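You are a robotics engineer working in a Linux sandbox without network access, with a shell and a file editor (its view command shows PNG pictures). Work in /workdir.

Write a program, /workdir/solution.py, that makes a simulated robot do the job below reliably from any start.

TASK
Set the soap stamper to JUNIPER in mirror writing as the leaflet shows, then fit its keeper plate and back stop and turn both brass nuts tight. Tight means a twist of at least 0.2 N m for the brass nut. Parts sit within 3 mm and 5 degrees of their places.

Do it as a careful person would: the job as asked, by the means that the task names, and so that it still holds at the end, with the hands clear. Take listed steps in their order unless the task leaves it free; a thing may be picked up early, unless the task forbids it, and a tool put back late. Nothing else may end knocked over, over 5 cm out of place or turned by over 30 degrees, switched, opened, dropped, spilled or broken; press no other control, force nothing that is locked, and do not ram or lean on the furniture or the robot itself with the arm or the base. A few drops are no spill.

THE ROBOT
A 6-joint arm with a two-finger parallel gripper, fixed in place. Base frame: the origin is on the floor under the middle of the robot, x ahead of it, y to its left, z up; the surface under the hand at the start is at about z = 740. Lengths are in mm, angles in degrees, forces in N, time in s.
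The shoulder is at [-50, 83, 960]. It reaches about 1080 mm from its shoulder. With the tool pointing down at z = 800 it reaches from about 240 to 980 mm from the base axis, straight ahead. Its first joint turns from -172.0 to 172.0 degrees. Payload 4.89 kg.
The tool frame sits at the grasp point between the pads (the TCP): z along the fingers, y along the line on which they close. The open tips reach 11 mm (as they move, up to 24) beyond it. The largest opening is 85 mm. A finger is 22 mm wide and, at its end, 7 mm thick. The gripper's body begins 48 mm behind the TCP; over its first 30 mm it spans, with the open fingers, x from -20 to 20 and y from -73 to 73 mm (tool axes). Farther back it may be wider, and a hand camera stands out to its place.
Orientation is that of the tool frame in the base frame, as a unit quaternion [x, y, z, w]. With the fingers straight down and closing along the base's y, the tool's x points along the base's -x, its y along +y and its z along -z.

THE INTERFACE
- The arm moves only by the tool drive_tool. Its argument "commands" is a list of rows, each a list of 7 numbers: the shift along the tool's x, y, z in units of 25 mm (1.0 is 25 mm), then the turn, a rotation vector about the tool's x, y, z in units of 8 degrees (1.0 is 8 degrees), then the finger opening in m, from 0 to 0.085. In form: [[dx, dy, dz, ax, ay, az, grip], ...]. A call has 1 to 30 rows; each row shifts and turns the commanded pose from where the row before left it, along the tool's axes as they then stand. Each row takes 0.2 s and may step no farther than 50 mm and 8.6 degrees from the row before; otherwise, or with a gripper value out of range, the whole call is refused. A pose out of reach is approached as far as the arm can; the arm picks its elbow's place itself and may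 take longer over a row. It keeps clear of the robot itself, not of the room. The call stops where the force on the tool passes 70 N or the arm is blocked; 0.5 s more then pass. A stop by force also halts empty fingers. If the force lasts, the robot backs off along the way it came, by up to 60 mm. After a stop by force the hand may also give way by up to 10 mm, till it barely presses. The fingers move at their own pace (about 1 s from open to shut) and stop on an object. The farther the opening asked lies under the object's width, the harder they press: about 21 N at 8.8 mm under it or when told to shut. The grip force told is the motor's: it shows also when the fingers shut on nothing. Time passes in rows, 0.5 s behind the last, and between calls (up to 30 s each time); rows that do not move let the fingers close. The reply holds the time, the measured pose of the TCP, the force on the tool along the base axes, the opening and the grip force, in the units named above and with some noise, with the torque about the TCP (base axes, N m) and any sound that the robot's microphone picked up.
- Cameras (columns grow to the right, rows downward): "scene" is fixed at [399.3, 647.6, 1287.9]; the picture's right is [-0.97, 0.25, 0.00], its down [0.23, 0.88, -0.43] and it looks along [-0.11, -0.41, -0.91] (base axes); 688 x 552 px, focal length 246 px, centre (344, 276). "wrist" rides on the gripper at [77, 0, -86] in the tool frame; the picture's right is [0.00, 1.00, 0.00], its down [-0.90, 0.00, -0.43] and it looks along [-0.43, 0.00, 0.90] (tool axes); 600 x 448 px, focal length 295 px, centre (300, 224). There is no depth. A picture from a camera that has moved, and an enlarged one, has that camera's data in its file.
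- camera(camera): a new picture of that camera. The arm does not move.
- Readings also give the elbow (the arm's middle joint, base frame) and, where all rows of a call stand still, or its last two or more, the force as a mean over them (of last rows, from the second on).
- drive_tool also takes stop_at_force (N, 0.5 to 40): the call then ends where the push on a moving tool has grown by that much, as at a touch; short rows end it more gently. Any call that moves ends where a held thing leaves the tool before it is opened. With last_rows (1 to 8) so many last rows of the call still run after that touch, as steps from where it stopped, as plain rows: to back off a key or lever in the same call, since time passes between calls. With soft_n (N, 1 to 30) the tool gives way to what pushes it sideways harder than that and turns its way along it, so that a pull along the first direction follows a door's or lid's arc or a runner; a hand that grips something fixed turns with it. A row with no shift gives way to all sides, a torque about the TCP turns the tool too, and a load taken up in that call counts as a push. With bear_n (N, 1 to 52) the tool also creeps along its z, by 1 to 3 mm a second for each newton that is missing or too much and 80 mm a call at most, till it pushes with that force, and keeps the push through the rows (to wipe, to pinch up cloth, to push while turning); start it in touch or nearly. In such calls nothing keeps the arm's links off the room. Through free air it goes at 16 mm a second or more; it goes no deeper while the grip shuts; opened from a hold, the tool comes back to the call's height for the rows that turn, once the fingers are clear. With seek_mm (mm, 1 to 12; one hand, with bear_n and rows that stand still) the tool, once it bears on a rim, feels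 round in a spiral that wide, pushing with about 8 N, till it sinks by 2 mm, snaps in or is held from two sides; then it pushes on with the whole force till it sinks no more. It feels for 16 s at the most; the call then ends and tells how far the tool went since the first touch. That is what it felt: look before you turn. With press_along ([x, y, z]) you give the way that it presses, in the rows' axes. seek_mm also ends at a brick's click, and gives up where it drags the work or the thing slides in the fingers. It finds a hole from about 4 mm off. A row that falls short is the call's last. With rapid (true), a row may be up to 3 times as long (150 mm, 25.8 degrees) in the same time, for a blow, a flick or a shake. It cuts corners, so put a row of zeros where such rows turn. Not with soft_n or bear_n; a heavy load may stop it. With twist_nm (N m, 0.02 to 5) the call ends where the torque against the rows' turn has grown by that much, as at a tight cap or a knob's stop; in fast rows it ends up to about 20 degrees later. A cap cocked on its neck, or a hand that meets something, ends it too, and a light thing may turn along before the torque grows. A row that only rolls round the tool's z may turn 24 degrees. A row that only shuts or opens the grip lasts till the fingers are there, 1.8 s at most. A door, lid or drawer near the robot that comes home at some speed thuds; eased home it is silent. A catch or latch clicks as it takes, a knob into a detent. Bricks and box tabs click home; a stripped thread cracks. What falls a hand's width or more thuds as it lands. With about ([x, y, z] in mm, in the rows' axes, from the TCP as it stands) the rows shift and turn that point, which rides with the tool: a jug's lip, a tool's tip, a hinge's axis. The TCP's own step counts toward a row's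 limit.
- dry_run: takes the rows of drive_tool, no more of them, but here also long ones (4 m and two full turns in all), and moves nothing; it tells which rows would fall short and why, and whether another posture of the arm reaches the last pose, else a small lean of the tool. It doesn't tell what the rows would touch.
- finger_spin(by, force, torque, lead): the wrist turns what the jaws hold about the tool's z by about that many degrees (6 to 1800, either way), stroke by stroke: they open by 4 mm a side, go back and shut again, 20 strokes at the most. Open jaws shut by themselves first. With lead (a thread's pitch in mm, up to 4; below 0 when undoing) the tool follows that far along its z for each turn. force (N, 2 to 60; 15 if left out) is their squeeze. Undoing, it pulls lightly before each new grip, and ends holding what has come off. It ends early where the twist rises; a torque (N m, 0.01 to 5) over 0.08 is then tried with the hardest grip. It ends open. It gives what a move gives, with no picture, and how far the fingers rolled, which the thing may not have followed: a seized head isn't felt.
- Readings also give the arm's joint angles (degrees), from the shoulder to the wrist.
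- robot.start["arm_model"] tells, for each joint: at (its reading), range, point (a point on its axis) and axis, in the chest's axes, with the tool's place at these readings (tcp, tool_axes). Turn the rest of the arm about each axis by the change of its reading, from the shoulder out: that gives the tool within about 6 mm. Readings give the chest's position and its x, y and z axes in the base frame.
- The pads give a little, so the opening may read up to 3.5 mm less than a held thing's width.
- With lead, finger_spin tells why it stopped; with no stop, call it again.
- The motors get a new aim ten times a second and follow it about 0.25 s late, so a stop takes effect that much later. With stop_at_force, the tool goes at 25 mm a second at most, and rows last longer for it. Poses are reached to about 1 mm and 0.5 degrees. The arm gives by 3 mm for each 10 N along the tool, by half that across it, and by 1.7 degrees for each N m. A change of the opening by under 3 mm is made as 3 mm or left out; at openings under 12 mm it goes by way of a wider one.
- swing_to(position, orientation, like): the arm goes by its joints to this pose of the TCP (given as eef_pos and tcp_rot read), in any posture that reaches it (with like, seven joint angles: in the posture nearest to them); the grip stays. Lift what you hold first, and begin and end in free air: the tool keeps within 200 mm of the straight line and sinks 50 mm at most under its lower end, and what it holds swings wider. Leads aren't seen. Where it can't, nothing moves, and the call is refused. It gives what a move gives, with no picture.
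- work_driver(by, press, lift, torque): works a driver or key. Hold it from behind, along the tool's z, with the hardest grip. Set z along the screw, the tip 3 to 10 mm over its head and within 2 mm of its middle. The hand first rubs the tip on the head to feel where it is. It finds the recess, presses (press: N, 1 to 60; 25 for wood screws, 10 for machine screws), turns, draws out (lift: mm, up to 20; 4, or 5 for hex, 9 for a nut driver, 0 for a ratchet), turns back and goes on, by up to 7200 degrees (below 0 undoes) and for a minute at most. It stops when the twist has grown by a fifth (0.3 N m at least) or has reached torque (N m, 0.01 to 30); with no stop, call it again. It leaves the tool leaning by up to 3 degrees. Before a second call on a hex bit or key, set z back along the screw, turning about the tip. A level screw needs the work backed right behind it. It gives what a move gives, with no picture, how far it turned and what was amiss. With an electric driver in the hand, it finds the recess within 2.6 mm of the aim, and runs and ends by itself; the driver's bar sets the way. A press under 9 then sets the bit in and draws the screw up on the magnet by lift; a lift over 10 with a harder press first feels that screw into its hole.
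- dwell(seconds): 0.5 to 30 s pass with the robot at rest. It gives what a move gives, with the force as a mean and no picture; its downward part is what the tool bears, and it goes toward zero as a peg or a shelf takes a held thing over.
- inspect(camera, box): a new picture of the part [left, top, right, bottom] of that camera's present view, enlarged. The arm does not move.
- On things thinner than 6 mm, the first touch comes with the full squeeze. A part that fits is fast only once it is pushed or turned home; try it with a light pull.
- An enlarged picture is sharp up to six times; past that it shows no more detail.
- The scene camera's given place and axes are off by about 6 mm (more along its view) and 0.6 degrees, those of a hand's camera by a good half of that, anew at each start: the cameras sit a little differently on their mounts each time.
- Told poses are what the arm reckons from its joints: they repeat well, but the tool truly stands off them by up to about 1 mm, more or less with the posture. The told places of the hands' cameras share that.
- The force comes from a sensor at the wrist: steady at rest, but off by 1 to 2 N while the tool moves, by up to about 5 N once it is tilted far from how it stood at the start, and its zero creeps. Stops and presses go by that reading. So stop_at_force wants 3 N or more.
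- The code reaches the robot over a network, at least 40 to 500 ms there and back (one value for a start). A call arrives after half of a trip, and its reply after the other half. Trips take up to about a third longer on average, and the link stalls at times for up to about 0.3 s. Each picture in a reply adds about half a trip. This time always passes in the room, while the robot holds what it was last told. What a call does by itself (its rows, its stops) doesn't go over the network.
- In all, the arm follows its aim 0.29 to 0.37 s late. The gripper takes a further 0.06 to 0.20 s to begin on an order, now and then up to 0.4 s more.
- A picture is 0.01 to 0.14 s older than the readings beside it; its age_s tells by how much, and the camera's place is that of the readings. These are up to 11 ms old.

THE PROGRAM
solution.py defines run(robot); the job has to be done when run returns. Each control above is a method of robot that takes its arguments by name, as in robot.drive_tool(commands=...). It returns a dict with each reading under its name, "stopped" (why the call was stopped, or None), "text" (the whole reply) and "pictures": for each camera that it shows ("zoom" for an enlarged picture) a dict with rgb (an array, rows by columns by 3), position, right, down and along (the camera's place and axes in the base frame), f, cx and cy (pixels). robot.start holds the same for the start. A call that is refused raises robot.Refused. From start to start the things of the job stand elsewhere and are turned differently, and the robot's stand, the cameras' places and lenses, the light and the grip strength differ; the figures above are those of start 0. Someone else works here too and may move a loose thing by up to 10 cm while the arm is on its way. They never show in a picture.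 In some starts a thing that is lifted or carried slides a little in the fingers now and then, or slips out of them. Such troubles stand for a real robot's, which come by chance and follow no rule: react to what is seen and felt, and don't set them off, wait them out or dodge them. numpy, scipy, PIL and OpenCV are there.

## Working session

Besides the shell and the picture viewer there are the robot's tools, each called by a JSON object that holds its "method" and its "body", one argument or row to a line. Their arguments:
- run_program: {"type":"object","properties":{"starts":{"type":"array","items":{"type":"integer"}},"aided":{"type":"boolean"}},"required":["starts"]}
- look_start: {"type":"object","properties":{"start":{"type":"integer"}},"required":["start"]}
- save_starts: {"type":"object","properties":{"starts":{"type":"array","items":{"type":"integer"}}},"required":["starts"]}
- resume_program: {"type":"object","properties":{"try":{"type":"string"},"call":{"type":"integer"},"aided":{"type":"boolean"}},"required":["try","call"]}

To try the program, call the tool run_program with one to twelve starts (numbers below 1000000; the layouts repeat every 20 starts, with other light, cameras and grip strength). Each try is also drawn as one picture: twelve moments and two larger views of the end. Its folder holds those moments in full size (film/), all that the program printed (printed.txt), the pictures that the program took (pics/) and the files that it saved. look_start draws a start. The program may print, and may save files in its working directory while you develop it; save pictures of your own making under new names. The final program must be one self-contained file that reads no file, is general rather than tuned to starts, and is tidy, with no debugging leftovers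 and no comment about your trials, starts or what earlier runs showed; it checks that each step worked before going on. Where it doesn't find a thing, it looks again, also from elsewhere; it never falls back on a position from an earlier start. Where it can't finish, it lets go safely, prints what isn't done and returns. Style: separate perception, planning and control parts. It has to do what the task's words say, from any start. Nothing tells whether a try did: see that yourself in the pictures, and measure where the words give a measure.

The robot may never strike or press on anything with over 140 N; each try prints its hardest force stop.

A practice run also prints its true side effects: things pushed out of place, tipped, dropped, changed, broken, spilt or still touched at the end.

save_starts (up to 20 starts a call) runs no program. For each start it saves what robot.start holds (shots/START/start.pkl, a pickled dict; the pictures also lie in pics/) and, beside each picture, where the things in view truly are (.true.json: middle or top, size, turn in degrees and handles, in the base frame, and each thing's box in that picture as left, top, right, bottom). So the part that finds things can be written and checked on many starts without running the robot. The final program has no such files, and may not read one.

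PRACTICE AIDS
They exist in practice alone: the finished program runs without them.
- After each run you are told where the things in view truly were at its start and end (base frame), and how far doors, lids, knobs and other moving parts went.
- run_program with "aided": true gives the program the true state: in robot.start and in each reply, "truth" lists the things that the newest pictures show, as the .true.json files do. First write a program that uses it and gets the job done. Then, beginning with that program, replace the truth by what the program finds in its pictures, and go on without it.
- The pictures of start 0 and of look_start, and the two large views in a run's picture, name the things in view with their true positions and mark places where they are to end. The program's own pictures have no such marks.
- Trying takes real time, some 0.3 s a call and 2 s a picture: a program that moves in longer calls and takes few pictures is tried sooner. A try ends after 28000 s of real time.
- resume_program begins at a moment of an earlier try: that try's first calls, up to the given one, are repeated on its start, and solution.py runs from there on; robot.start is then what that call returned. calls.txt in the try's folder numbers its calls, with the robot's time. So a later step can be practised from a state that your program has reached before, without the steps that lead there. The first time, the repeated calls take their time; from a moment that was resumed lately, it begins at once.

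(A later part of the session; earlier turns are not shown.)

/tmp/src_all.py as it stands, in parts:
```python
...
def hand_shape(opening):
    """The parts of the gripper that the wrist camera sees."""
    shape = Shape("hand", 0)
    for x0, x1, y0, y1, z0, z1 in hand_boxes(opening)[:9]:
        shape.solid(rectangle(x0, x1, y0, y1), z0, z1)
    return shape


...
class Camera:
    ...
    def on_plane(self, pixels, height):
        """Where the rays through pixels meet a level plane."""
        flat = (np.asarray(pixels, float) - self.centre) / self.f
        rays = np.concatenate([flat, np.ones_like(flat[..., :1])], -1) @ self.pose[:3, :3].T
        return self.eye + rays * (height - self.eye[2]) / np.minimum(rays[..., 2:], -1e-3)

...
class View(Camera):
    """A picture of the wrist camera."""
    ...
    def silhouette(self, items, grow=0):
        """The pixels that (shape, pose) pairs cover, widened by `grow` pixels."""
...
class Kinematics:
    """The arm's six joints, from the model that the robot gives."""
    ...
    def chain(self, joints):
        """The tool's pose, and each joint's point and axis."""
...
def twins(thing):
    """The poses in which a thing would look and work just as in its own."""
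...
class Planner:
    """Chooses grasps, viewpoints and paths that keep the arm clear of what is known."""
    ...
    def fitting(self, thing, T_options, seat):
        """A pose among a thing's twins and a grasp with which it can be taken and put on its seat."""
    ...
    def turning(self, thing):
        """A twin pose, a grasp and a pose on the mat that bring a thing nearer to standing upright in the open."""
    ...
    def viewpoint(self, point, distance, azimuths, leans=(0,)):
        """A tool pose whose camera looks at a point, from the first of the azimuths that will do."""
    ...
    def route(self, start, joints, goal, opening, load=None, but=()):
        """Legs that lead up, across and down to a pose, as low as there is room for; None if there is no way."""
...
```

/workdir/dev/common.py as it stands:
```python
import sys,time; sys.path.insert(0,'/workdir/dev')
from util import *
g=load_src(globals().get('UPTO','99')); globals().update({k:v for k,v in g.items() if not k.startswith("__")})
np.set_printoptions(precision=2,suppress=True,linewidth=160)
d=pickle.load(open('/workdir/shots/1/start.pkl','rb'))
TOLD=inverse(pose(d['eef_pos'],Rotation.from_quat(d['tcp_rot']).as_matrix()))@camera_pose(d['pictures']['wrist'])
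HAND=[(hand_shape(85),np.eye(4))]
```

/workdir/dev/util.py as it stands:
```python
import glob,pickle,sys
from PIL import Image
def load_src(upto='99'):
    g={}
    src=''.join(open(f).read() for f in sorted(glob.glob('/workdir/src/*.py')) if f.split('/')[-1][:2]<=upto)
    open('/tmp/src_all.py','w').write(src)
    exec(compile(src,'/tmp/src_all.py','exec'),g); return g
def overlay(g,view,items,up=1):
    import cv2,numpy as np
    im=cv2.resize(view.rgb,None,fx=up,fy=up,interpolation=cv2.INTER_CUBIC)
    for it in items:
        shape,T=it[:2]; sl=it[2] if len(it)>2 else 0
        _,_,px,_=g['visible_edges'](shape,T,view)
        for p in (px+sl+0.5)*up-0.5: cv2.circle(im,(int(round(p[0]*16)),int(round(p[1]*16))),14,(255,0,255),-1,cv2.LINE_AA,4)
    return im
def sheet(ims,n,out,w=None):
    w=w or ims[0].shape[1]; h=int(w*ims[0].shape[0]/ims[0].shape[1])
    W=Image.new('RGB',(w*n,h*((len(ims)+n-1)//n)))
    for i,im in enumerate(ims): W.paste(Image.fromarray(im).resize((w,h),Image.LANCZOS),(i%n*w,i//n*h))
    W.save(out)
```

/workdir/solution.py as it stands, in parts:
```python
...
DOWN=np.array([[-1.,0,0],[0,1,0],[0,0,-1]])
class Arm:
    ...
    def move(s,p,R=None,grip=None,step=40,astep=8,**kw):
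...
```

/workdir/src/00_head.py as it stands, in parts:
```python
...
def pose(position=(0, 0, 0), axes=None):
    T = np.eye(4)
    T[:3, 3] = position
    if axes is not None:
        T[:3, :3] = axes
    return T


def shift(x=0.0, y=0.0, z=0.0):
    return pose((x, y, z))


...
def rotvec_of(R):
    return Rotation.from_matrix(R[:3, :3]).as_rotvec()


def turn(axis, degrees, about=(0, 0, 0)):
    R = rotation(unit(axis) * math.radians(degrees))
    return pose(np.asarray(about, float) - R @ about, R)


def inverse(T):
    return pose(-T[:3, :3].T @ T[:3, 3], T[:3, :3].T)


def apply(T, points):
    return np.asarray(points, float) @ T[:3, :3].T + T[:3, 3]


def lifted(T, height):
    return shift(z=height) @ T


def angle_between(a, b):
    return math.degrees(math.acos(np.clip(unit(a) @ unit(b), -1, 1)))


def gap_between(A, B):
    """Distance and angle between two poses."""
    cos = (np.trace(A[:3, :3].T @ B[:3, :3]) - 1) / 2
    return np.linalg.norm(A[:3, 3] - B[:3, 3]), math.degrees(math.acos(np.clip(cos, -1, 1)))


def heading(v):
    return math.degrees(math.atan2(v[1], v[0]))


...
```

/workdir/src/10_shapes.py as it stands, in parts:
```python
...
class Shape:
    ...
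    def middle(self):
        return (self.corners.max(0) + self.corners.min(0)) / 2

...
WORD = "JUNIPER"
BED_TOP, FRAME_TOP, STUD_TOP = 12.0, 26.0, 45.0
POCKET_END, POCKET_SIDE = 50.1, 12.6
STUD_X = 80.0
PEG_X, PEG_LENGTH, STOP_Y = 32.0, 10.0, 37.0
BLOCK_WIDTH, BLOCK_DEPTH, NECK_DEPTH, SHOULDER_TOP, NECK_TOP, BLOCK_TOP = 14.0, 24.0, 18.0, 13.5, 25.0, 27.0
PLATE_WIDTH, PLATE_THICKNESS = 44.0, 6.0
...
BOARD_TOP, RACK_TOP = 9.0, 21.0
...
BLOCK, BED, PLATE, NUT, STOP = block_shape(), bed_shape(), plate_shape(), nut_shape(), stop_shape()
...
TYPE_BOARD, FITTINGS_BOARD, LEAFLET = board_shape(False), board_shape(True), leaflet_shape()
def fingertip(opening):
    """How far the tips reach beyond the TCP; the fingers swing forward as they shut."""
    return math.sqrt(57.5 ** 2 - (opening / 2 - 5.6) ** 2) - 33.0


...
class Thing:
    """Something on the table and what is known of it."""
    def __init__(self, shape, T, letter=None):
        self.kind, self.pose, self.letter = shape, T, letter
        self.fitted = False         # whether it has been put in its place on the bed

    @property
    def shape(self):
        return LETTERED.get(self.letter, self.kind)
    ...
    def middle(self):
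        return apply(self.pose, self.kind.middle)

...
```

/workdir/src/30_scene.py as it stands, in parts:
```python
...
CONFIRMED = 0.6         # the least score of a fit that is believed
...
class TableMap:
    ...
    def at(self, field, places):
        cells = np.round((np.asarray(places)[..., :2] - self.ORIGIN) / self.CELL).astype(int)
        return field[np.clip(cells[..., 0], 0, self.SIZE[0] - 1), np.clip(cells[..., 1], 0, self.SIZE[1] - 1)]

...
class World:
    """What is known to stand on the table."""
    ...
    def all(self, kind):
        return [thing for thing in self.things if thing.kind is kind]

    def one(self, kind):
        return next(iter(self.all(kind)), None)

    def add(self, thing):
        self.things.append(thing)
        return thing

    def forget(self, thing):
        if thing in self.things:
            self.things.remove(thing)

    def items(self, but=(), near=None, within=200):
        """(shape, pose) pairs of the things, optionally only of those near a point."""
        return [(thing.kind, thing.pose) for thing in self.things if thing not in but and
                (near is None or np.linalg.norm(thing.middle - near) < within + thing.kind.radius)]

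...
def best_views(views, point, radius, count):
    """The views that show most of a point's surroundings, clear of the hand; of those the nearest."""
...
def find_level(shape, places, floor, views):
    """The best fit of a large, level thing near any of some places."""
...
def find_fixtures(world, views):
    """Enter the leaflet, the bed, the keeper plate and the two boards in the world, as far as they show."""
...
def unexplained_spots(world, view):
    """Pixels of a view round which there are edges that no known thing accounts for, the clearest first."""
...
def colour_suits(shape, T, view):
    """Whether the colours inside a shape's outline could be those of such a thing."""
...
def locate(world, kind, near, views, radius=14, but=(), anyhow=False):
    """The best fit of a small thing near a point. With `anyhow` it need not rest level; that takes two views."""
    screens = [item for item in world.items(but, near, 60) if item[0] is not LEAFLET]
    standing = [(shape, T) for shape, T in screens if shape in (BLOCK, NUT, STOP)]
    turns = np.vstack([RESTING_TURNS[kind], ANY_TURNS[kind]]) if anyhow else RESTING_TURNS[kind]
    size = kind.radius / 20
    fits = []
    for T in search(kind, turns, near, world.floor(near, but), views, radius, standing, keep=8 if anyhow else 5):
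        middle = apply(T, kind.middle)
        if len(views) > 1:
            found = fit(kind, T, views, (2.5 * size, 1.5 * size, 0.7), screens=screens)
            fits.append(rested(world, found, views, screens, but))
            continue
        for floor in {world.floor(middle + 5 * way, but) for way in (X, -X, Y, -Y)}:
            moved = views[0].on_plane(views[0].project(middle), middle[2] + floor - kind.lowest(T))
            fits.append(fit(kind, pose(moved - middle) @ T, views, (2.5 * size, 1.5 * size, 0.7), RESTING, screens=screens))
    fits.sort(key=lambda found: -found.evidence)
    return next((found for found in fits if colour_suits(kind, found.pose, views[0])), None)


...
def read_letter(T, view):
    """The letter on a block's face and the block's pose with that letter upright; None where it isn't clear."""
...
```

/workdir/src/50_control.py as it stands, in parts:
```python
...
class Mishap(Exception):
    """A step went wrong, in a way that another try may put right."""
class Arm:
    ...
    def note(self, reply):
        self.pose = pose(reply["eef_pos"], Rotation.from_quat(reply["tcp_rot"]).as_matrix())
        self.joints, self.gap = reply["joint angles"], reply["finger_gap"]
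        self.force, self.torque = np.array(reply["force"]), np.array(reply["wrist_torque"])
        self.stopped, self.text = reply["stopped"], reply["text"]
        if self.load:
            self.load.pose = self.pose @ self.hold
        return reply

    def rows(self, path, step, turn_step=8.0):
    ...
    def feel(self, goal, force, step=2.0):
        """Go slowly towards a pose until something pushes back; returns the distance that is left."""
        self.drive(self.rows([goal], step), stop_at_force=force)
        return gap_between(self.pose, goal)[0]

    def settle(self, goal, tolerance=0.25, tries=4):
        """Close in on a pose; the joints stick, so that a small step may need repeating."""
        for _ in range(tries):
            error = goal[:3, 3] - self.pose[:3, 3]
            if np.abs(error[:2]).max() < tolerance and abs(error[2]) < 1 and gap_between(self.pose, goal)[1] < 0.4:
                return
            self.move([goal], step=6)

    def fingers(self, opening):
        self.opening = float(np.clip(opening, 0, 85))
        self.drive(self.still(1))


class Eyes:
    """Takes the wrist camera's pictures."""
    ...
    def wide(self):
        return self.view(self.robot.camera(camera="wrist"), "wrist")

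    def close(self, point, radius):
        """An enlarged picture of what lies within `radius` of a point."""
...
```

```bash
cd /workdir && python3 - <<'E'
import re
p='src/10_shapes.py'; s=open(p).read()
s=s.replace('''        self.fitted = False         # whether it has been put in its place on the bed
''','''        self.fitted = False         # whether it has been put in its place on the bed
        self.sure = False           # whether its pose is known well enough to grasp it
        self.score = 0.0            # of the fit that gave its pose
''')
open(p,'w').write(s)
p='src/30_scene.py'; s=open(p).read()
s=s.replace('''        for floor in {world.floor(middle + 5 * way, but) for way in (X, -X, Y, -Y)}:
''','''        floors = {world.floor(middle + 5 * way, but) for way in (X, -X, Y, -Y)}
        if kind is STOP and T[2, 2] > 0.9:      # its pegs may hang in the holder
            floors |= {floor - PEG_LENGTH for floor in floors if floor > world.table + BOARD_TOP + PEG_LENGTH}
        for floor in floors:
''')
s=s.replace('''    fits.sort(key=lambda found: -found.evidence)
    return next((found for found in fits if colour_suits(kind, found.pose, views[0])), None)
''','''    for found in fits:
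        if kind is BLOCK and found.score > 0.5 and any(read_letter(found.pose, view) for view in views):
            found.evidence *= 1.5
    fits.sort(key=lambda found: -found.evidence)
    return next((found for found in fits if colour_suits(kind, found.pose, views[0])), None)
''')
s=s.rstrip('\n')+'''


def recognise(world, near, views, kinds=(BLOCK, NUT, STOP), anyhow=False):
    """The small thing that the views show near a point, with its letter if that shows; None if nothing fits."""
    fits = [locate(world, kind, near, views, 0.75 * kind.radius, anyhow=anyhow) for kind in kinds]
    best = max((found for found in fits if found and found.score > 0.5), key=lambda found: found.evidence * found.score ** 2, default=None)
    if best is None:
        return None
    thing = Thing(best.shape, best.pose)
    thing.score = best.score
    if thing.kind is BLOCK:
        reading = next(filter(None, (read_letter(best.pose, view) for view in views)), None)
        thing.letter, thing.pose = reading or (None, best.pose)
    return thing


'''
open(p,'w').write(s)
E
cat > src/60_scout.py <<'E'
class Pilot:
    """Takes the arm along planned ways."""

    def __init__(self, arm, planner):
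        self.arm, self.planner = arm, planner

    def go(self, goal, opening=None):
        """Go to a pose; an empty hand takes its new opening on the way."""
        arm = self.arm
        load = (arm.load.kind, arm.hold) if arm.load else None
        widest = max(arm.gap, opening or 0)
        legs = self.planner.route(arm.pose, arm.joints, goal, widest, load, [arm.load])
        if legs is None:
            raise Mishap("there is no free way for the arm")
        for leg in legs:
            if opening is not None and gap_between(leg[-1][:3, :3] @ np.eye(3, 4), leg[-1][:3, :3] @ np.eye(3, 4))[0] == 0 and \
                    (leg is not legs[0] or len(leg) > 1 or len(legs) == 1):
                arm.opening = opening
            arm.move(leg, 25 if arm.load else 40)

    def aim_camera(self, point, distance, azimuth=None, leans=(0, 15, 30)):
        """Bring the camera to look at a point from about an azimuth; returns whether there was room for that."""
        if azimuth is None:
            azimuth = heading(self.planner.kinematics.points[0] - point)
        azimuths = [azimuth + change for change in (0, 20, -20, 45, -45, 75, -75)]
        goal = self.planner.viewpoint(point, distance, azimuths, leans)
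        if goal is not None:
            self.go(goal, None if self.arm.load else 85)
        return goal is not None


# =============================================================================
# The job: looking
# =============================================================================

class Scout:
    """Looks round with the wrist camera and keeps the world up to date."""

    def __init__(self, world, eyes, pilot):
        self.world, self.eyes, self.pilot, self.arm = world, eyes, pilot, pilot.arm
        self.dismissed = []         # places that looked like a thing but were none
        self.last_seen = None       # where the thing lost last used to be

    def overview(self, shifted=0.0):
        """Wide pictures of the whole work place, from high above it."""
        lanes = [-100 + shifted, 230 + shifted, 550 + shifted][::1 if self.arm.pose[1, 3] < 230 else -1]
        views = []
        for x, y in [(470, y) for y in lanes] + [(640, y) for y in lanes[::-1]]:
            self.pilot.go(shift(x, y, self.world.table + 330) @ DOWN, 85)
            views.append(self.eyes.wide())
        return views

    def survey(self):
        """Find the large things, calibrate the camera on the bed, and find the small things round the boards."""
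        views = []
        for shifted in (0, -150):
            views += self.overview(shifted)
            self.world.things = []
            find_fixtures(self.world, views)
            if all(self.world.one(kind) for kind in (BED, PLATE, TYPE_BOARD, FITTINGS_BOARD)):
                break
        if not self.world.one(BED):
            raise Mishap("the bed is not to be seen")
        self.calibrate()
        for thing in self.world.things:
            if thing.kind is not BED:
                shown = best_views(views, thing.middle, thing.kind.radius, 3)
                thing.pose = fit(thing.kind, thing.pose, shown, (9, 5, 2.5, 1), RESTING, slide=1.0).pose
        for place in self.round_boards():
            self.look_over(place)

    def calibrate(self):
        """Find the camera's mounting error from pictures of the bed taken all round it."""
        bed, views = self.world.one(BED), []
        for azimuth, lean in ((180, 20), (270, -18), (5, 0), (95, -18), (140, 0)):
            if self.pilot.aim_camera(bed.middle, 270, azimuth, (lean, 0, 15)):
                views.append(self.eyes.close(bed.middle, 125))
        for reach in ((12, 8, 5, 3), (2, 1.2, 0.7, 0.7)):
            found = fit(BED, bed.pose, views, reach, (30, 30, 0.5, 0.1, 0.1, 30), slide=0.3, mount=self.eyes.mount)
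            bed.pose = found.pose
        if found.score < 0.5:
            raise Mishap("the camera could not be calibrated")

    def round_boards(self):
        """Places to look at so as to see the boards and what lies beside them."""
        boards = [thing.middle for thing in self.world.things if thing.kind in (TYPE_BOARD, FITTINGS_BOARD)]
        places = [middle + (-10, side * 80, 0) for middle in boards for side in (-1, 1)]
        return sorted(places, key=lambda place: place[1])

    def look_over(self, place, azimuth=180, thorough=False, distance=370):
        """Look at a place and enter the small things round it that are not known yet."""
        world = self.world
        if not self.pilot.aim_camera(place, distance, azimuth):
            return
        view = self.eyes.wide()
        fixtures = view.silhouette([(thing.kind, thing.pose) for thing in world.things if thing.kind in (BED, PLATE)], 2)
        doubtful = []
        for pixel in unexplained_spots(world, view):
            point = view.on_plane(pixel, world.floor(view.on_plane(pixel, world.table + 15)) + 12)
            small = [(thing.kind, thing.pose) for thing in world.things if thing.kind in (BLOCK, NUT, STOP)]
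            column, row = pixel.astype(int)
            if (np.linalg.norm((point - place)[:2]) > 230 or view.silhouette(small, 3)[row, column] or
                    (fixtures[row, column] and not thorough) or
                    any(np.linalg.norm(point - other) < 12 for other in self.dismissed)):
                continue
            thing = recognise(world, point, [self.eyes.close(point, 55)])
            if thing and self.is_new(thing):
                thing.sure = thing.score > 0.72 and thing.tilt < 3 and (thing.letter is not None or thing.kind is NUT)
                world.add(thing)
            elif thing is None:
                doubtful.append(point)
        for point in doubtful:
            if not (thorough and self.examine(point)):
                self.dismissed.append(point)

    def is_new(self, thing):
        small = [other for other in self.world.things if other.kind in (BLOCK, NUT, STOP)]
        return all(other.kind.distance(apply(inverse(other.pose), thing.middle)) > 3 for other in small)

    def examine(self, point, kinds=(BLOCK, NUT, STOP), facing=None):
        """Look closely from two sides at what lies at a point, in whatever pose, and enter it in the world."""
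        home = heading(self.planner_base() - point)
        large = STOP in kinds or PLATE in kinds
        views, azimuths = [], [home - 45, home + 45]
        for azimuth in azimuths:
            if self.pilot.aim_camera(point, 260 if large else 220, azimuth, (8, 20, 32, 0)):
                views.append(self.eyes.close(point, 1.3 * max(kind.radius for kind in kinds) + 15))
        thing = recognise(self.world, point, views, kinds, anyhow=True) if len(views) > 1 else None
        if thing is None or thing.score < CONFIRMED or not self.is_new(thing):
            return None
        thing.sure = True
        return self.world.add(thing)

    def planner_base(self):
        return self.pilot.planner.kinematics.points[0]

    def lose(self, thing):
        self.world.forget(thing)
        self.last_seen = thing.middle

    def make_sure(self, thing):
        """The thing as a close look shows it; None if it turns out not to be there."""
        if thing.sure:
            return thing
        self.lose(thing)
        found = self.examine(thing.middle, (thing.kind,))
        if found is None and thing.kind is not PLATE:
            found = self.examine(thing.middle)
        return found

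    def find(self, choose):
        """The thing that `choose` picks from the world, looking further and harder until there is one."""
        world = self.world
        for place, azimuth, thorough in itertools.chain([(None, None, None)], self.searches()):
            if place is not None:
                self.look_over(place, azimuth, thorough)
            while (thing := choose()) is not None:
                if thing.sure:
                    return thing
                self.make_sure(thing)
        raise Mishap("it is not to be found")

    def searches(self):
        """Places to look at, with an azimuth and whether to be thorough: the likeliest first."""
        self.dismissed = []
        if self.last_seen is not None:
            place = np.r_[self.last_seen[:2], self.world.table]
            yield place, 180, False
            yield place, 110, False
            self.dismissed = []
            yield place, 250, True
        table_map = self.world.map
        grid = [np.r_[place, self.world.table] for place in table_map.points[::55, ::55].reshape(-1, 2)
                if table_map.at(table_map.inland, place) > 0]
        for azimuth, thorough in ((180, False), (130, True)):
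            self.dismissed = []
            for place in self.round_boards() + grid:
                yield place, azimuth, thorough

    def track(self, thing):
        """Fit a thing's pose anew in a close picture; it is lost if it is not where it was."""
        view = self.eyes.close(thing.middle, thing.kind.radius + 12)
        screens = self.world.items([thing], thing.middle, 60)
        found = fit(thing.shape, thing.pose, [view], (3, 1.5, 0.7), RESTING, screens=screens)
        thing.score = found.score
        if found.score < CONFIRMED:
            self.lose(thing)
            raise Mishap(f"the {thing.name} is not where it was")
        thing.pose = found.pose
        if thing.kind is BLOCK and not thing.letter:
            thing.letter, thing.pose = read_letter(thing.pose, view) or (None, thing.pose)

    def move_bed(self, T):
        bed = self.world.one(BED)
        change = T @ inverse(bed.pose)
        for thing in self.world.things:
            if thing is bed or thing.fitted:
                thing.pose = change @ thing.pose

    def track_bed(self, views):
        """Fit the bed's pose anew; returns whether it is still about where it was."""
        bed = self.world.one(BED)
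        level = shift(*bed.pose[:2, 3], self.world.table) @ turn(Z, heading(bed.pose[:3, 0]))
        screens = self.world.items([bed], bed.middle, 0)
        found = fit(BED, level, views, (5, 2.5, 1.2, 0.6), (30, 30, 1, 0.3, 0.3, 30), screens=screens, slide=0.05)
        bed.score = found.score
        if found.score > 0.55:
            self.move_bed(found.pose)
        return found.score > 0.55

    def find_bed(self):
        """Look for the bed round where it was."""
        bed = self.world.one(BED)
        for azimuth in (180, 120, 240):
            if self.pilot.aim_camera(bed.middle, 400, azimuth):
                view = self.eyes.wide()
                places = [bed.middle + (x, y, 0) for x in (-55, 55) for y in (-55, 55)]
                found = find_level(BED, places, self.world.table, [view])
                if found and found.score > 0.4:
                    self.move_bed(found.pose)
                    if self.track_bed([self.eyes.close(bed.middle, 130)]):
                        return
        raise Mishap("the bed is not to be found")

    def track_load(self, view):
        """Measure how the thing in the hand sits; between the pads it can only slide and pivot."""
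        arm, thing = self.arm, self.arm.load
        frame, tip = arm.pose[:3, :3], (0, 0, fingertip(arm.gap) - 5)
        best = fit(thing.shape, thing.pose, [view], (2, 1, 0.6), (3, 1, 0.3, 0.3, 1, 0.5), frame)
        if best.score < 0.85 * thing.score:
            for dx, dz, angle in itertools.product((-3, 0, 3), (0, 4), (-12, 0, 12)):
                start = arm.pose @ shift(dx, 0, dz) @ turn(Y, angle, tip) @ arm.hold
                found = fit(thing.shape, start, [view], (2.5, 1.2, 0.6), (5, 0.6, 5, 0.3, 15, 0.5), frame)
                best = found if found.evidence > best.evidence + 3 else best
        self.load_score = best.score
        if best.score < 0.5:
            raise Mishap(f"the {thing.name} does not sit in the hand as it should")
        thing.pose, arm.hold = best.pose, inverse(arm.pose) @ best.pose


E
cat > src/70_job.py <<'E'
# =============================================================================
# The job: doing
# =============================================================================

def block_seat(slot):
    """A letter's pose in the bed's frame; seen from the front, the word runs from the right."""
    return shift(POCKET_END - (slot + 0.5) * BLOCK_WIDTH, 0, BED_TOP)


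PLATE_SEAT = shift(z=FRAME_TOP)
STOP_SEAT = shift(0, STOP_Y, BED_TOP - PEG_LENGTH)
NUT_SEATS = [shift(side * STUD_X, 0, FRAME_TOP + PLATE_THICKNESS) for side in (1, -1)]


class Job:
    """The steps of the task."""

    def __init__(self, robot):
        self.robot = robot
        self.world = World(table=740.0)
        self.arm = Arm(robot)
        self.eyes = Eyes(robot, self.arm)
        self.planner = Planner(self.world, Kinematics(robot.start), self.eyes.mount)
        self.pilot = Pilot(self.arm, self.planner)
        self.scout = Scout(self.world, self.eyes, self.pilot)

    @property
    def bed(self):
        return self.world.one(BED)

    def loose(self, kind, letter=None):
        """The likeliest thing of a kind that is not fitted yet; a block whose letter is unknown may be any."""
        things = [thing for thing in self.world.all(kind) if not thing.fitted and thing.letter in (letter, None)]
        return max(things, key=lambda thing: (thing.letter == letter, thing.score), default=None)

    # -- taking and setting down ----------------------------------------------

    def take(self, thing, T, grasp):
        """Grasp a thing, given the twin pose that the grasp is meant for."""
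        arm = self.arm
        thing.pose = T
        for _ in range(3):
            planned = thing.pose @ grasp.tool
            self.pilot.go(planned @ shift(z=-HOVER), grasp.opening)
            letter = thing.letter
            before = thing.pose
            self.scout.track(thing)
            if gap_between(before, thing.pose)[1] > 90:
                grasp.tool = turn(Z, 180) @ grasp.tool
            goal = thing.pose @ grasp.tool
            if gap_between(planned, goal)[0] < 4:
                break
        if thing.letter and thing.letter not in WORD:
            raise Mishap(f"the {thing.name} is a spare")
        arm.move([goal @ shift(z=-35)])
        arm.move([goal @ shift(z=-20)], step=8)
        if arm.feel(goal, 7, step=4) > 3:
            arm.move([goal @ shift(z=-HOVER)])
            self.scout.lose(thing)
            raise Mishap(f"the fingers met something at the {thing.name}")
        arm.fingers(grasp.width - 12)
        if not -4.5 < arm.gap - grasp.width < 2.5:
            arm.fingers(grasp.opening)
            arm.move([goal @ shift(z=-HOVER)])
            self.scout.lose(thing)
            raise Mishap(f"the fingers missed the {thing.name}")
        missed = (inverse(arm.pose) @ goal)[:3, 3] * (1, 0, 1)
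        arm.load, arm.hold = thing, shift(*missed) @ inverse(grasp.tool)
        arm.move([lifted(arm.pose, 16)], step=6)

    def let_go(self, play=12):
        arm = self.arm
        arm.load = None
        arm.fingers(arm.gap + play)

    def set_down(self, T):
        """Put what the hand holds on the mat at a pose."""
        arm, thing = self.arm, self.arm.load
        self.pilot.go(lifted(T, 25) @ inverse(arm.hold))
        arm.move([lifted(T, 10) @ inverse(arm.hold)], step=8)
        arm.feel(lifted(T, -4) @ inverse(arm.hold), 3)
        self.let_go()
        thing.pose = T
        arm.move([arm.pose @ shift(z=-HOVER)], step=15)
        self.scout.track(thing)

    def turn_up(self, thing):
        """Move a thing to the open mat, and on the way turn it as far upright as one grasp can."""
        plan = self.planner.turning(thing)
        if plan is None:
            thing.sure = False
            raise Mishap(f"the {thing.name} cannot be reached")
        T, grasp, goal = plan
        tool = goal @ grasp.tool
        self.take(thing, T, grasp)
        self.set_down(tool @ inverse(grasp.tool))

    # -- putting parts in place -----------------------------------------------

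    def tool_for(self, seat, up=0.0):
        """The tool's pose that brings the thing in the hand to a seat on the bed, or so far above it."""
        return lifted(self.bed.pose @ seat, up) @ inverse(self.arm.hold)

    def line_up(self, seat, height):
        """Hold the part over its seat and measure it and the bed from there."""
        arm, thing = self.arm, self.arm.load
        for _ in range(4):
            self.pilot.go(self.tool_for(seat, height))
            views = [self.eyes.wide(), self.eyes.close(thing.middle - (0, 0, 10), thing.kind.radius + 22)]
            self.scout.track_load(views[1])
            if not self.scout.track_bed(views):
                self.scout.find_bed()
                continue
            distance, angle = gap_between(arm.pose, self.tool_for(seat, height))
            if distance < 5 and angle < 4:
                return
        raise Mishap(f"the {thing.name} could not be lined up")

    def put_block(self, slot):
        arm, block = self.arm, self.arm.load
        seat = block_seat(slot)
        entry = shift(x=-min(2.0, (seat[0, 3] - BLOCK_WIDTH / 2 + POCKET_END) / 2)) @ seat
        self.line_up(entry, BLOCK_TOP + 4)
        rim = FRAME_TOP - BED_TOP
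        arm.move([self.tool_for(entry, BLOCK_TOP + 3)], step=5)
        arm.feel(self.tool_for(entry, rim + 3), 5, step=3)
        arm.settle(self.tool_for(entry, rim + 2))
        left = arm.feel(self.tool_for(entry, -2), 6)
        if left > 5:
            raise Mishap(f"the {block.name} did not go in")
        if slot < len(WORD) - 1:
            arm.feel(shift(*self.bed.pose[:3, 0] * 3.0) @ lifted(arm.pose, 0.8), 3, step=1)
        self.leave(block)

    def leave(self, thing):
        """Let go of a part in its place, draw back and see how it sits."""
        arm = self.arm
        self.let_go()
        thing.fitted = True
        arm.move([arm.pose @ shift(z=-HOVER)], step=15)
        self.scout.track_bed([self.eyes.wide()])
        self.scout.track(thing)

    def install(self, kind, letter, seat, put):
        """Find a part, stand it up where need be, and put it in its place."""
        for _ in range(12):
            try:
                thing = self.scout.find(lambda: self.loose(kind, letter))
                plan = self.planner.fitting(thing, twins(thing), self.bed.pose @ seat) if thing.letter == letter else None
                if plan is None:
                    self.turn_up(thing)
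                    continue
                self.take(thing, *plan)
                put()
                return
            except Mishap as mishap:
                print("Trying again:", mishap)
                self.recover()
        raise Mishap(f"the {kind.name} is not in place")

    def recover(self):
        if self.arm.load:
            raise SystemError("holding")

    def run(self):
        self.scout.survey()
        for slot, letter in enumerate(WORD):
            self.install(BLOCK, letter, block_seat(slot), lambda: self.put_block(slot))


def run(robot):
    Job(robot).run()
E
python3 - <<'E'
p='/workdir/src/60_scout.py'; s=open(p).read()
a=s.index("        for leg in legs:\n"); b=s.index("    def aim_camera")
s=s[:a]+'''        for leg in legs:
            rising = leg is legs[0] and leg[-1][2, 3] > arm.pose[2, 3] and len(leg) == 1 < len(legs)
            if opening is not None and not rising:
                arm.opening = opening
            arm.move(leg, 25 if arm.load else 40)

'''+s[b:]
open(p,'w').write(s)
E
cat > dev/debug.py <<'E'


# ---- development aids (not part of the final program) ----
import time, traceback, pickle
np.set_printoptions(precision=2, suppress=True, linewidth=200)
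TRUTH = {}
class Proxy:
    def __init__(self, robot):
        self._r, self.start, self.Refused, self.n = robot, robot.start, robot.Refused, 0
        self.take(robot.start)
    def take(self, rep):
        for t in rep.get('truth') or []:
            key = t['name']
            if 'nut' in key:
                key = min((k for k in TRUTH if 'nut' in k and np.linalg.norm(np.subtract(TRUTH[k]['centre'], t['centre'])) < 20), default=None) or key + str(len(TRUTH))
            TRUTH[key] = t
    def __getattr__(self, name):
        def call(**kw):
            rep = getattr(self._r, name)(**kw); self.n += 1; self.take(rep)
            if name == 'drive_tool' and (rep['stopped'] or set(kw) - {'commands'}) or name in ('finger_spin',):
                opts = {k: v for k, v in kw.items() if k != 'commands'}
                say(f"    {name} {opts} stop={rep['stopped']} F={rep['force']} Tz={rep['wrist_torque'][2]} p={rep['eef_pos']} gap={rep['finger_gap']}")
                if name == 'finger_spin' or 'seek_mm' in kw or 'twist_nm' in kw: say('      ' + ' | '.join(l for l in rep['text'].split('\n') if not any(l.startswith(k) for k in ('t:', 'eef_pos', 'tcp_rot', 'force', 'wrist_t', 'finger_gap', 'gripper_f', 'joint', 'elbow', 'chest')))[:400])
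            return rep
        return call
PROXY = None
def say(*a): print(f'[{PROXY.n}]', *a)
def versus(thing):
    if not TRUTH or thing is None: return ''
    t = min((t for t in TRUTH.values() if 'yaw' in t), key=lambda t: np.linalg.norm(np.subtract(t['centre'], thing.middle)))
    return f"~{t['name'][:9]} d={thing.middle - t['centre']} tilt {t['tilt']} dyaw {(heading(thing.pose[:3, 0]) - t['yaw'] + 180) % 360 - 180:.1f}"
def describe(thing):
    return None if thing is None else f"{thing.name} {thing.middle.round(1)} tilt {thing.tilt:.0f} s{thing.score:.2f} {versus(thing)}"
def wrap(cls, name, after=None, before=None):
    f = getattr(cls, name)
    def g(self, *a, **k):
        if before: before(self, *a, **k)
        r = f(self, *a, **k)
        if after: after(self, r, *a, **k)
        return r
    setattr(cls, name, g)
def in_bed(world, T):
    L = inverse(world.one(BED).pose) @ T
    return f"{L[:3, 3]} r{np.degrees(rotvec_of(L)).round(1)}"
wrap(Scout, 'calibrate', lambda s, r: say('mount', s.eyes.mount.error[:3, 3], np.degrees(rotvec_of(s.eyes.mount.error)), 'bed', s.world.one(BED).pose[:3, 3], versus(s.world.one(BED))))
wrap(Scout, 'survey', lambda s, r: [say('  ', describe(t), 'sure' * t.sure) for t in s.world.things] and say('dismissed', len(s.dismissed)))
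wrap(Scout, 'examine', lambda s, r, p, *a, **k: say('examine', p.round(0), '->', describe(r)))
wrap(Scout, 'look_over', before=lambda s, p, *a, **k: say('look_over', p.round(0), a))
wrap(Scout, 'track', lambda s, r, t: say('  track', describe(t), in_bed(s.world, t.pose) if t.fitted else ''))
wrap(Scout, 'lose', lambda s, r, t: say('  lose', describe(t)))
wrap(Scout, 'track_bed', lambda s, r, v: say('  bed', r, s.world.one(BED).pose[:3, 3], f"{heading(s.world.one(BED).pose[:3, 0]):.2f} s{s.world.one(BED).score:.2f}"))
def _tl(s, *a): s._h = s.arm.hold
def _tl2(s, r, *a):
    D = s.arm.hold @ inverse(s._h)
    say('  load', apply(s.arm.hold, s.arm.load.kind.middle) - apply(s._h, s.arm.load.kind.middle), np.degrees(rotvec_of(D)).round(1), f's{s.load_score:.2f}')
wrap(Scout, 'track_load', _tl2, _tl)
wrap(Job, 'take', lambda s, r, t, T, g: say('  took; gap', s.arm.gap), lambda s, t, T, g: say('TAKE', describe(t), f"lean {angle_between((T @ g.tool)[:3, 2], -Z):.0f} w{g.width} o{g.opening} cpu {time.process_time():.0f}"))
wrap(Job, 'set_down', before=lambda s, T: say('SET', T[:3, 3].round(0), f"lean {angle_between((T @ inverse(s.arm.hold))[:3, 2], -Z):.0f}"))
def _feel(s, r, *a, **k):
    if s.load and JOB.bed and np.linalg.norm(s.load.middle - JOB.bed.middle) < 130: say('    at', in_bed(JOB.world, s.load.pose))
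wrap(Arm, 'feel', _feel); wrap(Arm, 'settle', _feel)
def run(robot):
    global PROXY, JOB
    PROXY = Proxy(robot); JOB = Job(PROXY)
    try:
        JOB.run()
    except BaseException:
        traceback.print_exc(file=__import__('sys').stdout)
    say('end; cpu', round(time.process_time()))
E
cat > build.sh <<'E'
#!/bin/bash
cd /workdir
if [ "$1" = final ]; then cat src/*.py > solution.py; else cat src/*.py dev/debug.py > solution.py; fi
python3 -m py_compile solution.py && wc -l solution.py
E
chmod +x build.sh; ./build.sh
```

```text
1877 solution.py
```

{"method": "run_program", "body": {
  "starts": [3],
  "aided": true
}}

```text
start 3: the program ran to its end; ended at 2 s after 2 calls; force stops 0; side effects: none; picture: runs/009_start3/film.png
truly, at the start (base frame, mm): stamp bed middle [614.0, 139.0, 762.0], turned 18.0 degrees; letter j block middle [632.0, 529.0, 754.0], turned 104.0 degrees; letter u block middle [589.0, 475.0, 763.0], turned -162.0 degrees; letter n block middle [664.0, 347.0, 763.0], turned 26.0 degrees; letter i block middle [671.0, 423.0, 763.0], turned 161.0 degrees; letter p block middle [585.0, 388.0, 763.0], turned -82.0 degrees; letter e block middle [676.0, 472.0, 763.0], turned 153.0 degrees; letter r block middle [566.0, 332.0, 754.0], turned -76.0 degrees; keeper plate middle [590.0, -131.0, 764.0], turned -95.0 degrees; back stop middle [670.0, -138.0, 776.0], turned -95.0 degrees; brass nut middle [635.0, -231.0, 758.0], turned -85.0 degrees; brass nut middle [650.0, -292.0, 749.0], turned -18.0 degrees; fittings board middle [630.0, -134.0, 750.0], turned -95.0 degrees; face cloth middle [611.0, -457.0, 760.0], its own corners [[631.0, -383.0, 745.0], [555.0, -446.0, 743.0], [589.0, -600.0, 743.0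], [708.0, -396.0, 745.0]], 35% lying open
truly, at the end (base frame, mm): stamp bed middle [614.0, 139.0, 762.0], turned 18.0 degrees; letter j block middle [632.0, 529.0, 754.0], turned 104.0 degrees; letter u block middle [589.0, 475.0, 763.0], turned -162.0 degrees; letter n block middle [664.0, 347.0, 763.0], turned 26.0 degrees; letter i block middle [671.0, 423.0, 763.0], turned 161.0 degrees; letter p block middle [585.0, 388.0, 763.0], turned -82.0 degrees; letter e block middle [676.0, 472.0, 763.0], turned 153.0 degrees; letter r block middle [566.0, 332.0, 754.0], turned -76.0 degrees; keeper plate middle [590.0, -131.0, 764.0], turned -95.0 degrees; back stop middle [670.0, -138.0, 776.0], turned -95.0 degrees; brass nut middle [635.0, -231.0, 758.0], turned -85.0 degrees; brass nut middle [650.0, -292.0, 749.0], turned -18.0 degrees; fittings board middle [630.0, -134.0, 750.0], turned -95.0 degrees
Traceback (most recent call last):
  File "solution.py", line 1874, in run
    JOB.run()
    ~~~~~~~^^
  File "solution.py", line 1802, in run
    self.scout.survey()
    ~~~~~~~~~~~~~~~~~^^
  File "solution.py", line 1846, in g
    r = f(self, *a, **k)
  File "solution.py", line 1453, in survey
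    views += self.overview(shifted)
             ~~~~~~~~~~~~~^^^^^^^^^
  File "solution.py", line 1446, in overview
    views.append(self.eyes.wide())
                 ~~~~~~~~~~~~~~^^
  File "solution.py", line 1385, in wide
    return self.view(self.robot.camera(camera="wrist"), "wrist")
           ~~~~~~~~~^^^^^^^^^^^^^^^^^^^^^^^^^^^^^^^^^^^^^^^^^^^^
  File "solution.py", line 1381, in view
    self.arm.note(reply)
    ~~~~~~~~~~~~~^^^^^^^
  File "solution.py", line 1316, in note
    self.pose = pose(reply["eef_pos"], Rotation.from_quat(reply["tcp_rot"]).as_matrix())
                     ~~~~~^^^^^^^^^^^
KeyError: 'eef_pos'
[2] end; cpu 1
```

```bash
cd /workdir && python3 - <<'E'
p='/workdir/src/50_control.py'; s=open(p).read()
s=s.replace('''        self.arm.note(reply)
        return View(reply["pictures"][name], self.mount, [(hand_shape(self.arm.gap), np.eye(4))])
''','''        view = View(reply["pictures"][name], self.mount, [(hand_shape(self.arm.gap), np.eye(4))])
        self.arm.stands_at(view.tool)
        return view
''')
s=s.replace('''        self.pose = pose(reply["eef_pos"], Rotation.from_quat(reply["tcp_rot"]).as_matrix())
''','''        self.stands_at(pose(reply["eef_pos"], Rotation.from_quat(reply["tcp_rot"]).as_matrix()))
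''')
s=s.replace('''        if self.load:
            self.load.pose = self.pose @ self.hold
        return reply
''','''
    def stands_at(self, T):
        self.pose = T
        if self.load:
            self.load.pose = T @ self.hold
''')
open(p,'w').write(s)
E
./build.sh
```

```text
1880 solution.py
```

{"method": "run_program", "body": {
  "starts": [3],
  "aided": true
}}

```text
start 3: the program ran to its end; ended at 96 s after 60 calls; force stops 0; side effects: none; picture: runs/010_start3/film.png
truly, at the start (base frame, mm): stamp bed middle [614.0, 139.0, 762.0], turned 18.0 degrees; letter j block middle [632.0, 529.0, 754.0], turned 104.0 degrees; letter u block middle [589.0, 475.0, 763.0], turned -162.0 degrees; letter n block middle [664.0, 347.0, 763.0], turned 26.0 degrees; letter i block middle [671.0, 423.0, 763.0], turned 161.0 degrees; letter p block middle [585.0, 388.0, 763.0], turned -82.0 degrees; letter e block middle [676.0, 472.0, 763.0], turned 153.0 degrees; letter r block middle [566.0, 332.0, 754.0], turned -76.0 degrees; keeper plate middle [590.0, -131.0, 764.0], turned -95.0 degrees; back stop middle [670.0, -138.0, 776.0], turned -95.0 degrees; brass nut middle [635.0, -231.0, 758.0], turned -85.0 degrees; brass nut middle [650.0, -292.0, 749.0], turned -18.0 degrees; fittings board middle [630.0, -134.0, 750.0], turned -95.0 degrees; face cloth middle [611.0, -457.0, 760.0], its own corners [[631.0, -383.0, 745.0], [555.0, -446.0, 743.0], [589.0, -600.0, 743.0], [708.0, -396.0, 745.0]], 35% lying open
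truly, at the end (base frame, mm): stamp bed middle [614.0, 139.0, 762.0], turned 18.0 degrees; letter j block middle [632.0, 529.0, 754.0], turned 104.0 degrees; letter u block middle [589.0, 475.0, 763.0], turned -162.0 degrees; letter n block middle [664.0, 347.0, 763.0], turned 26.0 degrees; letter i block middle [671.0, 423.0, 763.0], turned 161.0 degrees; letter p block middle [585.0, 388.0, 763.0], turned -82.0 degrees; letter e block middle [676.0, 472.0, 763.0], turned 153.0 degrees; letter r block middle [566.0, 332.0, 754.0], turned -76.0 degrees; keeper plate middle [590.0, -131.0, 764.0], turned -95.0 degrees; back stop middle [670.0, -138.0, 776.0], turned -95.0 degrees; brass nut middle [635.0, -231.0, 758.0], turned -85.0 degrees; brass nut middle [650.0, -292.0, 749.0], turned -18.0 degrees; letter l block middle [615.0, 436.0, 763.0], turned -90.0 degrees; type board middle [650.0, 390.0, 744.0], turned -90.0 degrees; letter t block middle [685.0, 390.0, 763.0], turned -90.0 degrees; letter a block middle [615.0, 298.0, 763.0], turned -90.0 degrees
[23] mount [ 0.86  4.01 -0.87] [-0.05 -0.1   0.01] bed [614.23 137.61 741.08] ~stamp bed d=[ 0.23 -1.38  1.08] tilt 0 dyaw -0.3
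[23] look_over [ 619. -216.  750.] ()
[30] look_over [619. -56. 750.] ()
[37] look_over [640. 309. 744.] ()
[51] look_over [640. 469. 744.] ()
[60]    leaflet [915.9  94.5 839.2] tilt 63 s0.00 ~soap stam d=[ 39.91  -3.54 -33.81] tilt 0 dyaw -0.3 
[60]    bed [614.2 137.6 763.1] tilt 0 s0.00 ~stamp bed d=[ 0.23 -1.38  1.08] tilt 0 dyaw -0.3 
[60]    keeper plate [ 589.1 -132.2  763.6] tilt 0 s0.00 ~keeper pl d=[-0.91 -1.21 -0.39] tilt 0 dyaw 179.7 
[60]    type board [650.5 389.1 744.2] tilt 0 s0.00 ~type boar d=[ 0.46 -0.9   0.23] tilt 0 dyaw 179.6 
[60]    fittings board [ 628.9 -135.6  750.2] tilt 0 s0.00 ~fittings  d=[-1.06 -1.56  0.18] tilt 0 dyaw -0.3 
[60]    nut [ 648.7 -293.6  749.5] tilt 0 s0.85 ~brass nut d=[-1.28 -1.6   0.49] tilt 0 dyaw 24.9 sure
[60]    nut [ 634.4 -233.1  758. ] tilt 0 s0.88 ~brass nut d=[-0.64 -2.14  0.  ] tilt 0 dyaw 80.9 sure
[60]    back stop [ 669.4 -140.2  775.4] tilt 0 s0.75 ~back stop d=[-0.62 -2.21 -0.59] tilt 0 dyaw 179.7 
[60]    back stop [ 583.8 -125.8  755.2] tilt 90 s0.76 ~keeper pl d=[-6.18  5.23 -8.79] tilt 0 dyaw -0.3 
Traceback (most recent call last):
  File "solution.py", line 1877, in run
    JOB.run()
    ~~~~~~~^^
  File "solution.py", line 1805, in run
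    self.scout.survey()
    ~~~~~~~~~~~~~~~~~^^
  File "solution.py", line 1850, in g
    if after: after(self, r, *a, **k)
              ~~~~~^^^^^^^^^^^^^^^^^^
  File "solution.py", line 1857, in <lambda>
    wrap(Scout, 'survey', lambda s, r: [say('  ', describe(t), 'sure' * t.sure) for t in s.world.things] and say('dismissed', len(s.dismissed)))
                                                               ~~~~~~~^~~~~~~~
TypeError: can't multiply sequence by non-int of type 'numpy.bool'
[60] end; cpu 32
```

```bash
cd /workdir && ls runs/010_start3 runs/010_start3/pics | head -70 | tr '\n' ' '; cat dev/sheet.py
```

```text
runs/010_start3: calls.txt film film.png pics printed.txt solution.py  runs/010_start3/pics: 000_scene.json 000_scene.png 000_wrist.json 000_wrist.png 002_wrist.json 002_wrist.png 005_wrist.json 005_wrist.png 007_wrist.json 007_wrist.png 010_wrist.json 010_wrist.png 012_wrist.json 012_wrist.png 015_wrist.json 015_wrist.png 018_zoom.json 018_zoom.png 021_zoom.json 021_zoom.png 025_zoom.json 025_zoom.png 027_zoom.json 027_zoom.png 030_zoom.json 030_zoom.png 032_wrist.json 032_wrist.png 033_zoom.json 033_zoom.png 035_zoom.json 035_zoom.png 036_zoom.json 036_zoom.png 037_zoom.json 037_zoom.png 038_zoom.json 038_zoom.png 041_wrist.json 041_wrist.png 042_zoom.json 042_zoom.png 043_zoom.json 043_zoom.png 044_zoom.json 044_zoom.png 045_zoom.json 045_zoom.png 046_zoom.json 046_zoom.png 049_wrist.json 049_wrist.png 050_zoom.json 050_zoom.png 052_zoom.json 052_zoom.png 053_zoom.json 053_zoom.png 054_zoom.json 054_zoom.png 055_zoom.json import sys
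from PIL import Image
out=sys.argv[1]; n=int(sys.argv[2]); fs=sys.argv[3:]
ims=[Image.open(f).convert('RGB') for f in fs]
w,h=600,448
W=Image.new('RGB',(w*n,h*((len(ims)+n-1)//n)))
for i,im in enumerate(ims):
    im.thumbnail((w,h)); W.paste(im,(i%n*w,i//n*h))
W.save(out)
```

```bash
cd /workdir && df -h . | tail -1 && python3 - <<'E'
p='/workdir/dev/debug.py'; s=open(p).read()
s=s.replace("'sure' * t.sure","'sure' * bool(t.sure)")
s=s.replace("""        self.take(robot.start)
    def take(self, rep):
""","""        self.log = []
        self.take(robot.start)
    def take(self, rep):
        self.log.append({k: ({n: {a: b for a, b in p.items() if a != 'rgb'} for n, p in v.items()} if k == 'pictures' else v) for k, v in rep.items()})
""")
s=s.replace("def say(*a): print(f'[{PROXY.n}]', *a)","LOG = open('log.txt', 'w')\ndef say(*a): print(f'[{PROXY.n}]', *a, file=LOG, flush=True)\n_print = print\ndef print(*a, **k):\n    _print(*a, **k)\n    if 'file' not in k: _print('>>>', f'[{PROXY.n}]', *a, file=LOG, flush=True)")
s=s.replace("""        traceback.print_exc(file=__import__('sys').stdout)
""","""        print(''.join(traceback.format_exc().splitlines(True)[-5:])); say(traceback.format_exc())
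    pickle.dump(PROXY.log, open('replies.pkl', 'wb'))
""")
open(p,'w').write(s)
E
cat > dev/replay.py <<'E'
"""exec this with RUN set; gives the source's names, and replay(upto) that runs the job on recorded replies."""
import sys,os,glob,pickle; sys.path.insert(0,'/workdir/dev')
from PIL import Image
from util import overlay as _ov, sheet
os.makedirs('/tmp/replay',exist_ok=True); os.chdir('/tmp/replay')
_src=open(f'/workdir/runs/{RUN}/solution.py').read() if globals().get('OLD') else ''.join(open(f).read() for f in sorted(glob.glob('/workdir/src/*.py'))+['/workdir/dev/debug.py'])
open('/tmp/src_all.py','w').write(_src); exec(compile(_src,'/tmp/src_all.py','exec'))
os.chdir('/workdir')
REPLIES=pickle.load(open(f'runs/{RUN}/replies.pkl','rb'))
_files=sorted(glob.glob(f'runs/{RUN}/pics/*.png'))
for _r in REPLIES:
    for _n,_p in sorted(_r.get('pictures',{}).items()): _p['file']=_files.pop(0)
def load(k):
    r=REPLIES[k]
    for p in r.get('pictures',{}).values(): p['rgb']=np.array(Image.open(p['file']).convert('RGB'))
    return r
def pic(k): return next(iter(load(k)['pictures'].values()))
class Halt(BaseException): pass
class Fake:
    Refused=RuntimeError
    def __init__(s,upto): s.start=load(0); s.k=0; s.upto=upto
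    def __getattr__(s,name):
        def call(**kw):
            s.k+=1
            if s.k>s.upto or s.k>=len(REPLIES): raise Halt
            return load(s.k)
        return call
def replay(upto):
    global PROXY,JOB
    PROXY=Proxy(Fake(upto)); JOB=Job(PROXY)
    try: JOB.run()
    except Halt: pass
    return JOB
def ov(view,items,up=1): return _ov(globals(),view,items,up)
E
python3 dev/sheet.py pics/s1.png 3 runs/010_start3/pics/{049_wrist,050_zoom,052_zoom,053_zoom,054_zoom,041_wrist}.png
```

```text
/dev/vda        252G  1.9G   80G   3% /
```

View /workdir/pics/s1.png

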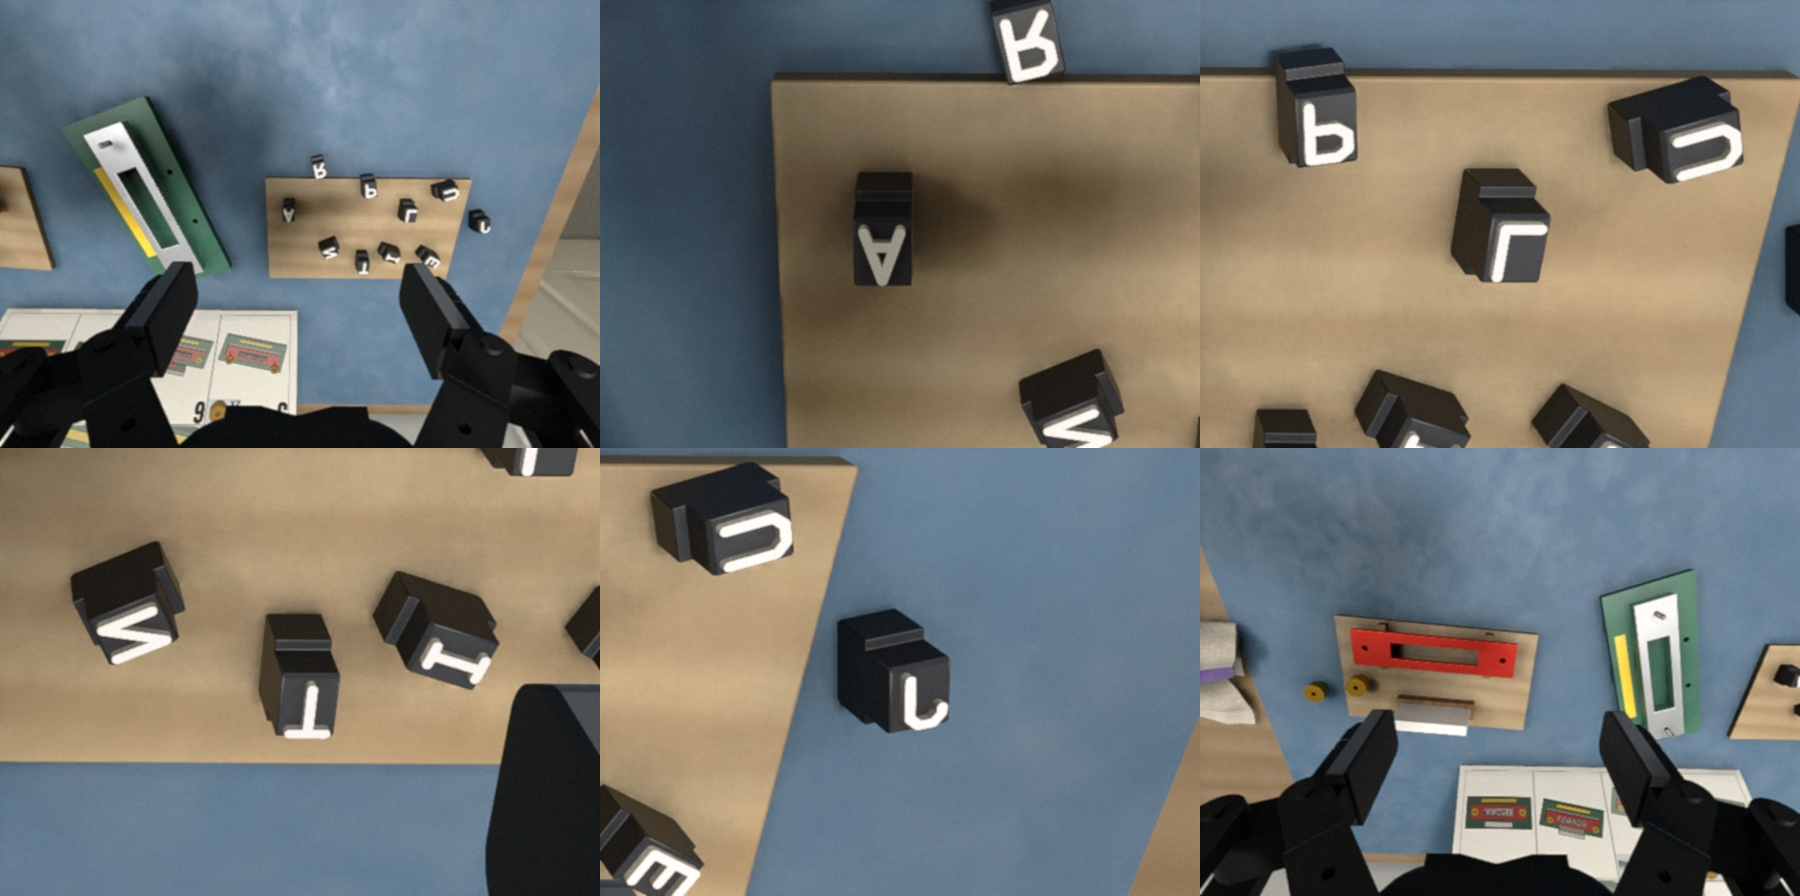

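```bash
cd /workdir && cat > /tmp/t.py <<'E'
exec(open('/workdir/dev/common.py').read())
import json
from PIL import Image
def P(n):
    j=json.load(open(f'/workdir/runs/010_start3/pics/{n}.json')); j['rgb']=np.array(Image.open(f'/workdir/runs/010_start3/pics/{n}.png').convert('RGB')); return j
p=P('054_zoom'); print({k:v for k,v in p.items() if k!='rgb'})
E
python3 /tmp/t.py; grep -n "def recognise" -A16 src/30_scene.py
```

```text
{'position': [478.5, 309.1, 1075.9], 'right': [-0.0008, 1.0, 0.0012], 'down': [0.9036, 0.0002, 0.4285], 'along': [0.4285, 0.0013, -0.9036], 'f': 1462.9, 'cx': -595.0, 'cy': 238.9, 'age_s': 0.056}
318:def recognise(world, near, views, kinds=(BLOCK, NUT, STOP), anyhow=False):
319-    """The small thing that the views show near a point, with its letter if that shows; None if nothing fits."""
320-    fits = [locate(world, kind, near, views, 0.75 * kind.radius, anyhow=anyhow) for kind in kinds]
321-    best = max((found for found in fits if found and found.score > 0.5), key=lambda found: found.evidence * found.score ** 2, default=None)
322-    if best is None:
323-        return None
324-    thing = Thing(best.shape, best.pose)
325-    thing.score = best.score
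326-    if thing.kind is BLOCK:
327-        reading = next(filter(None, (read_letter(best.pose, view) for view in views)), None)
328-        thing.letter, thing.pose = reading or (None, best.pose)
329-    return thing
330-
331-
```

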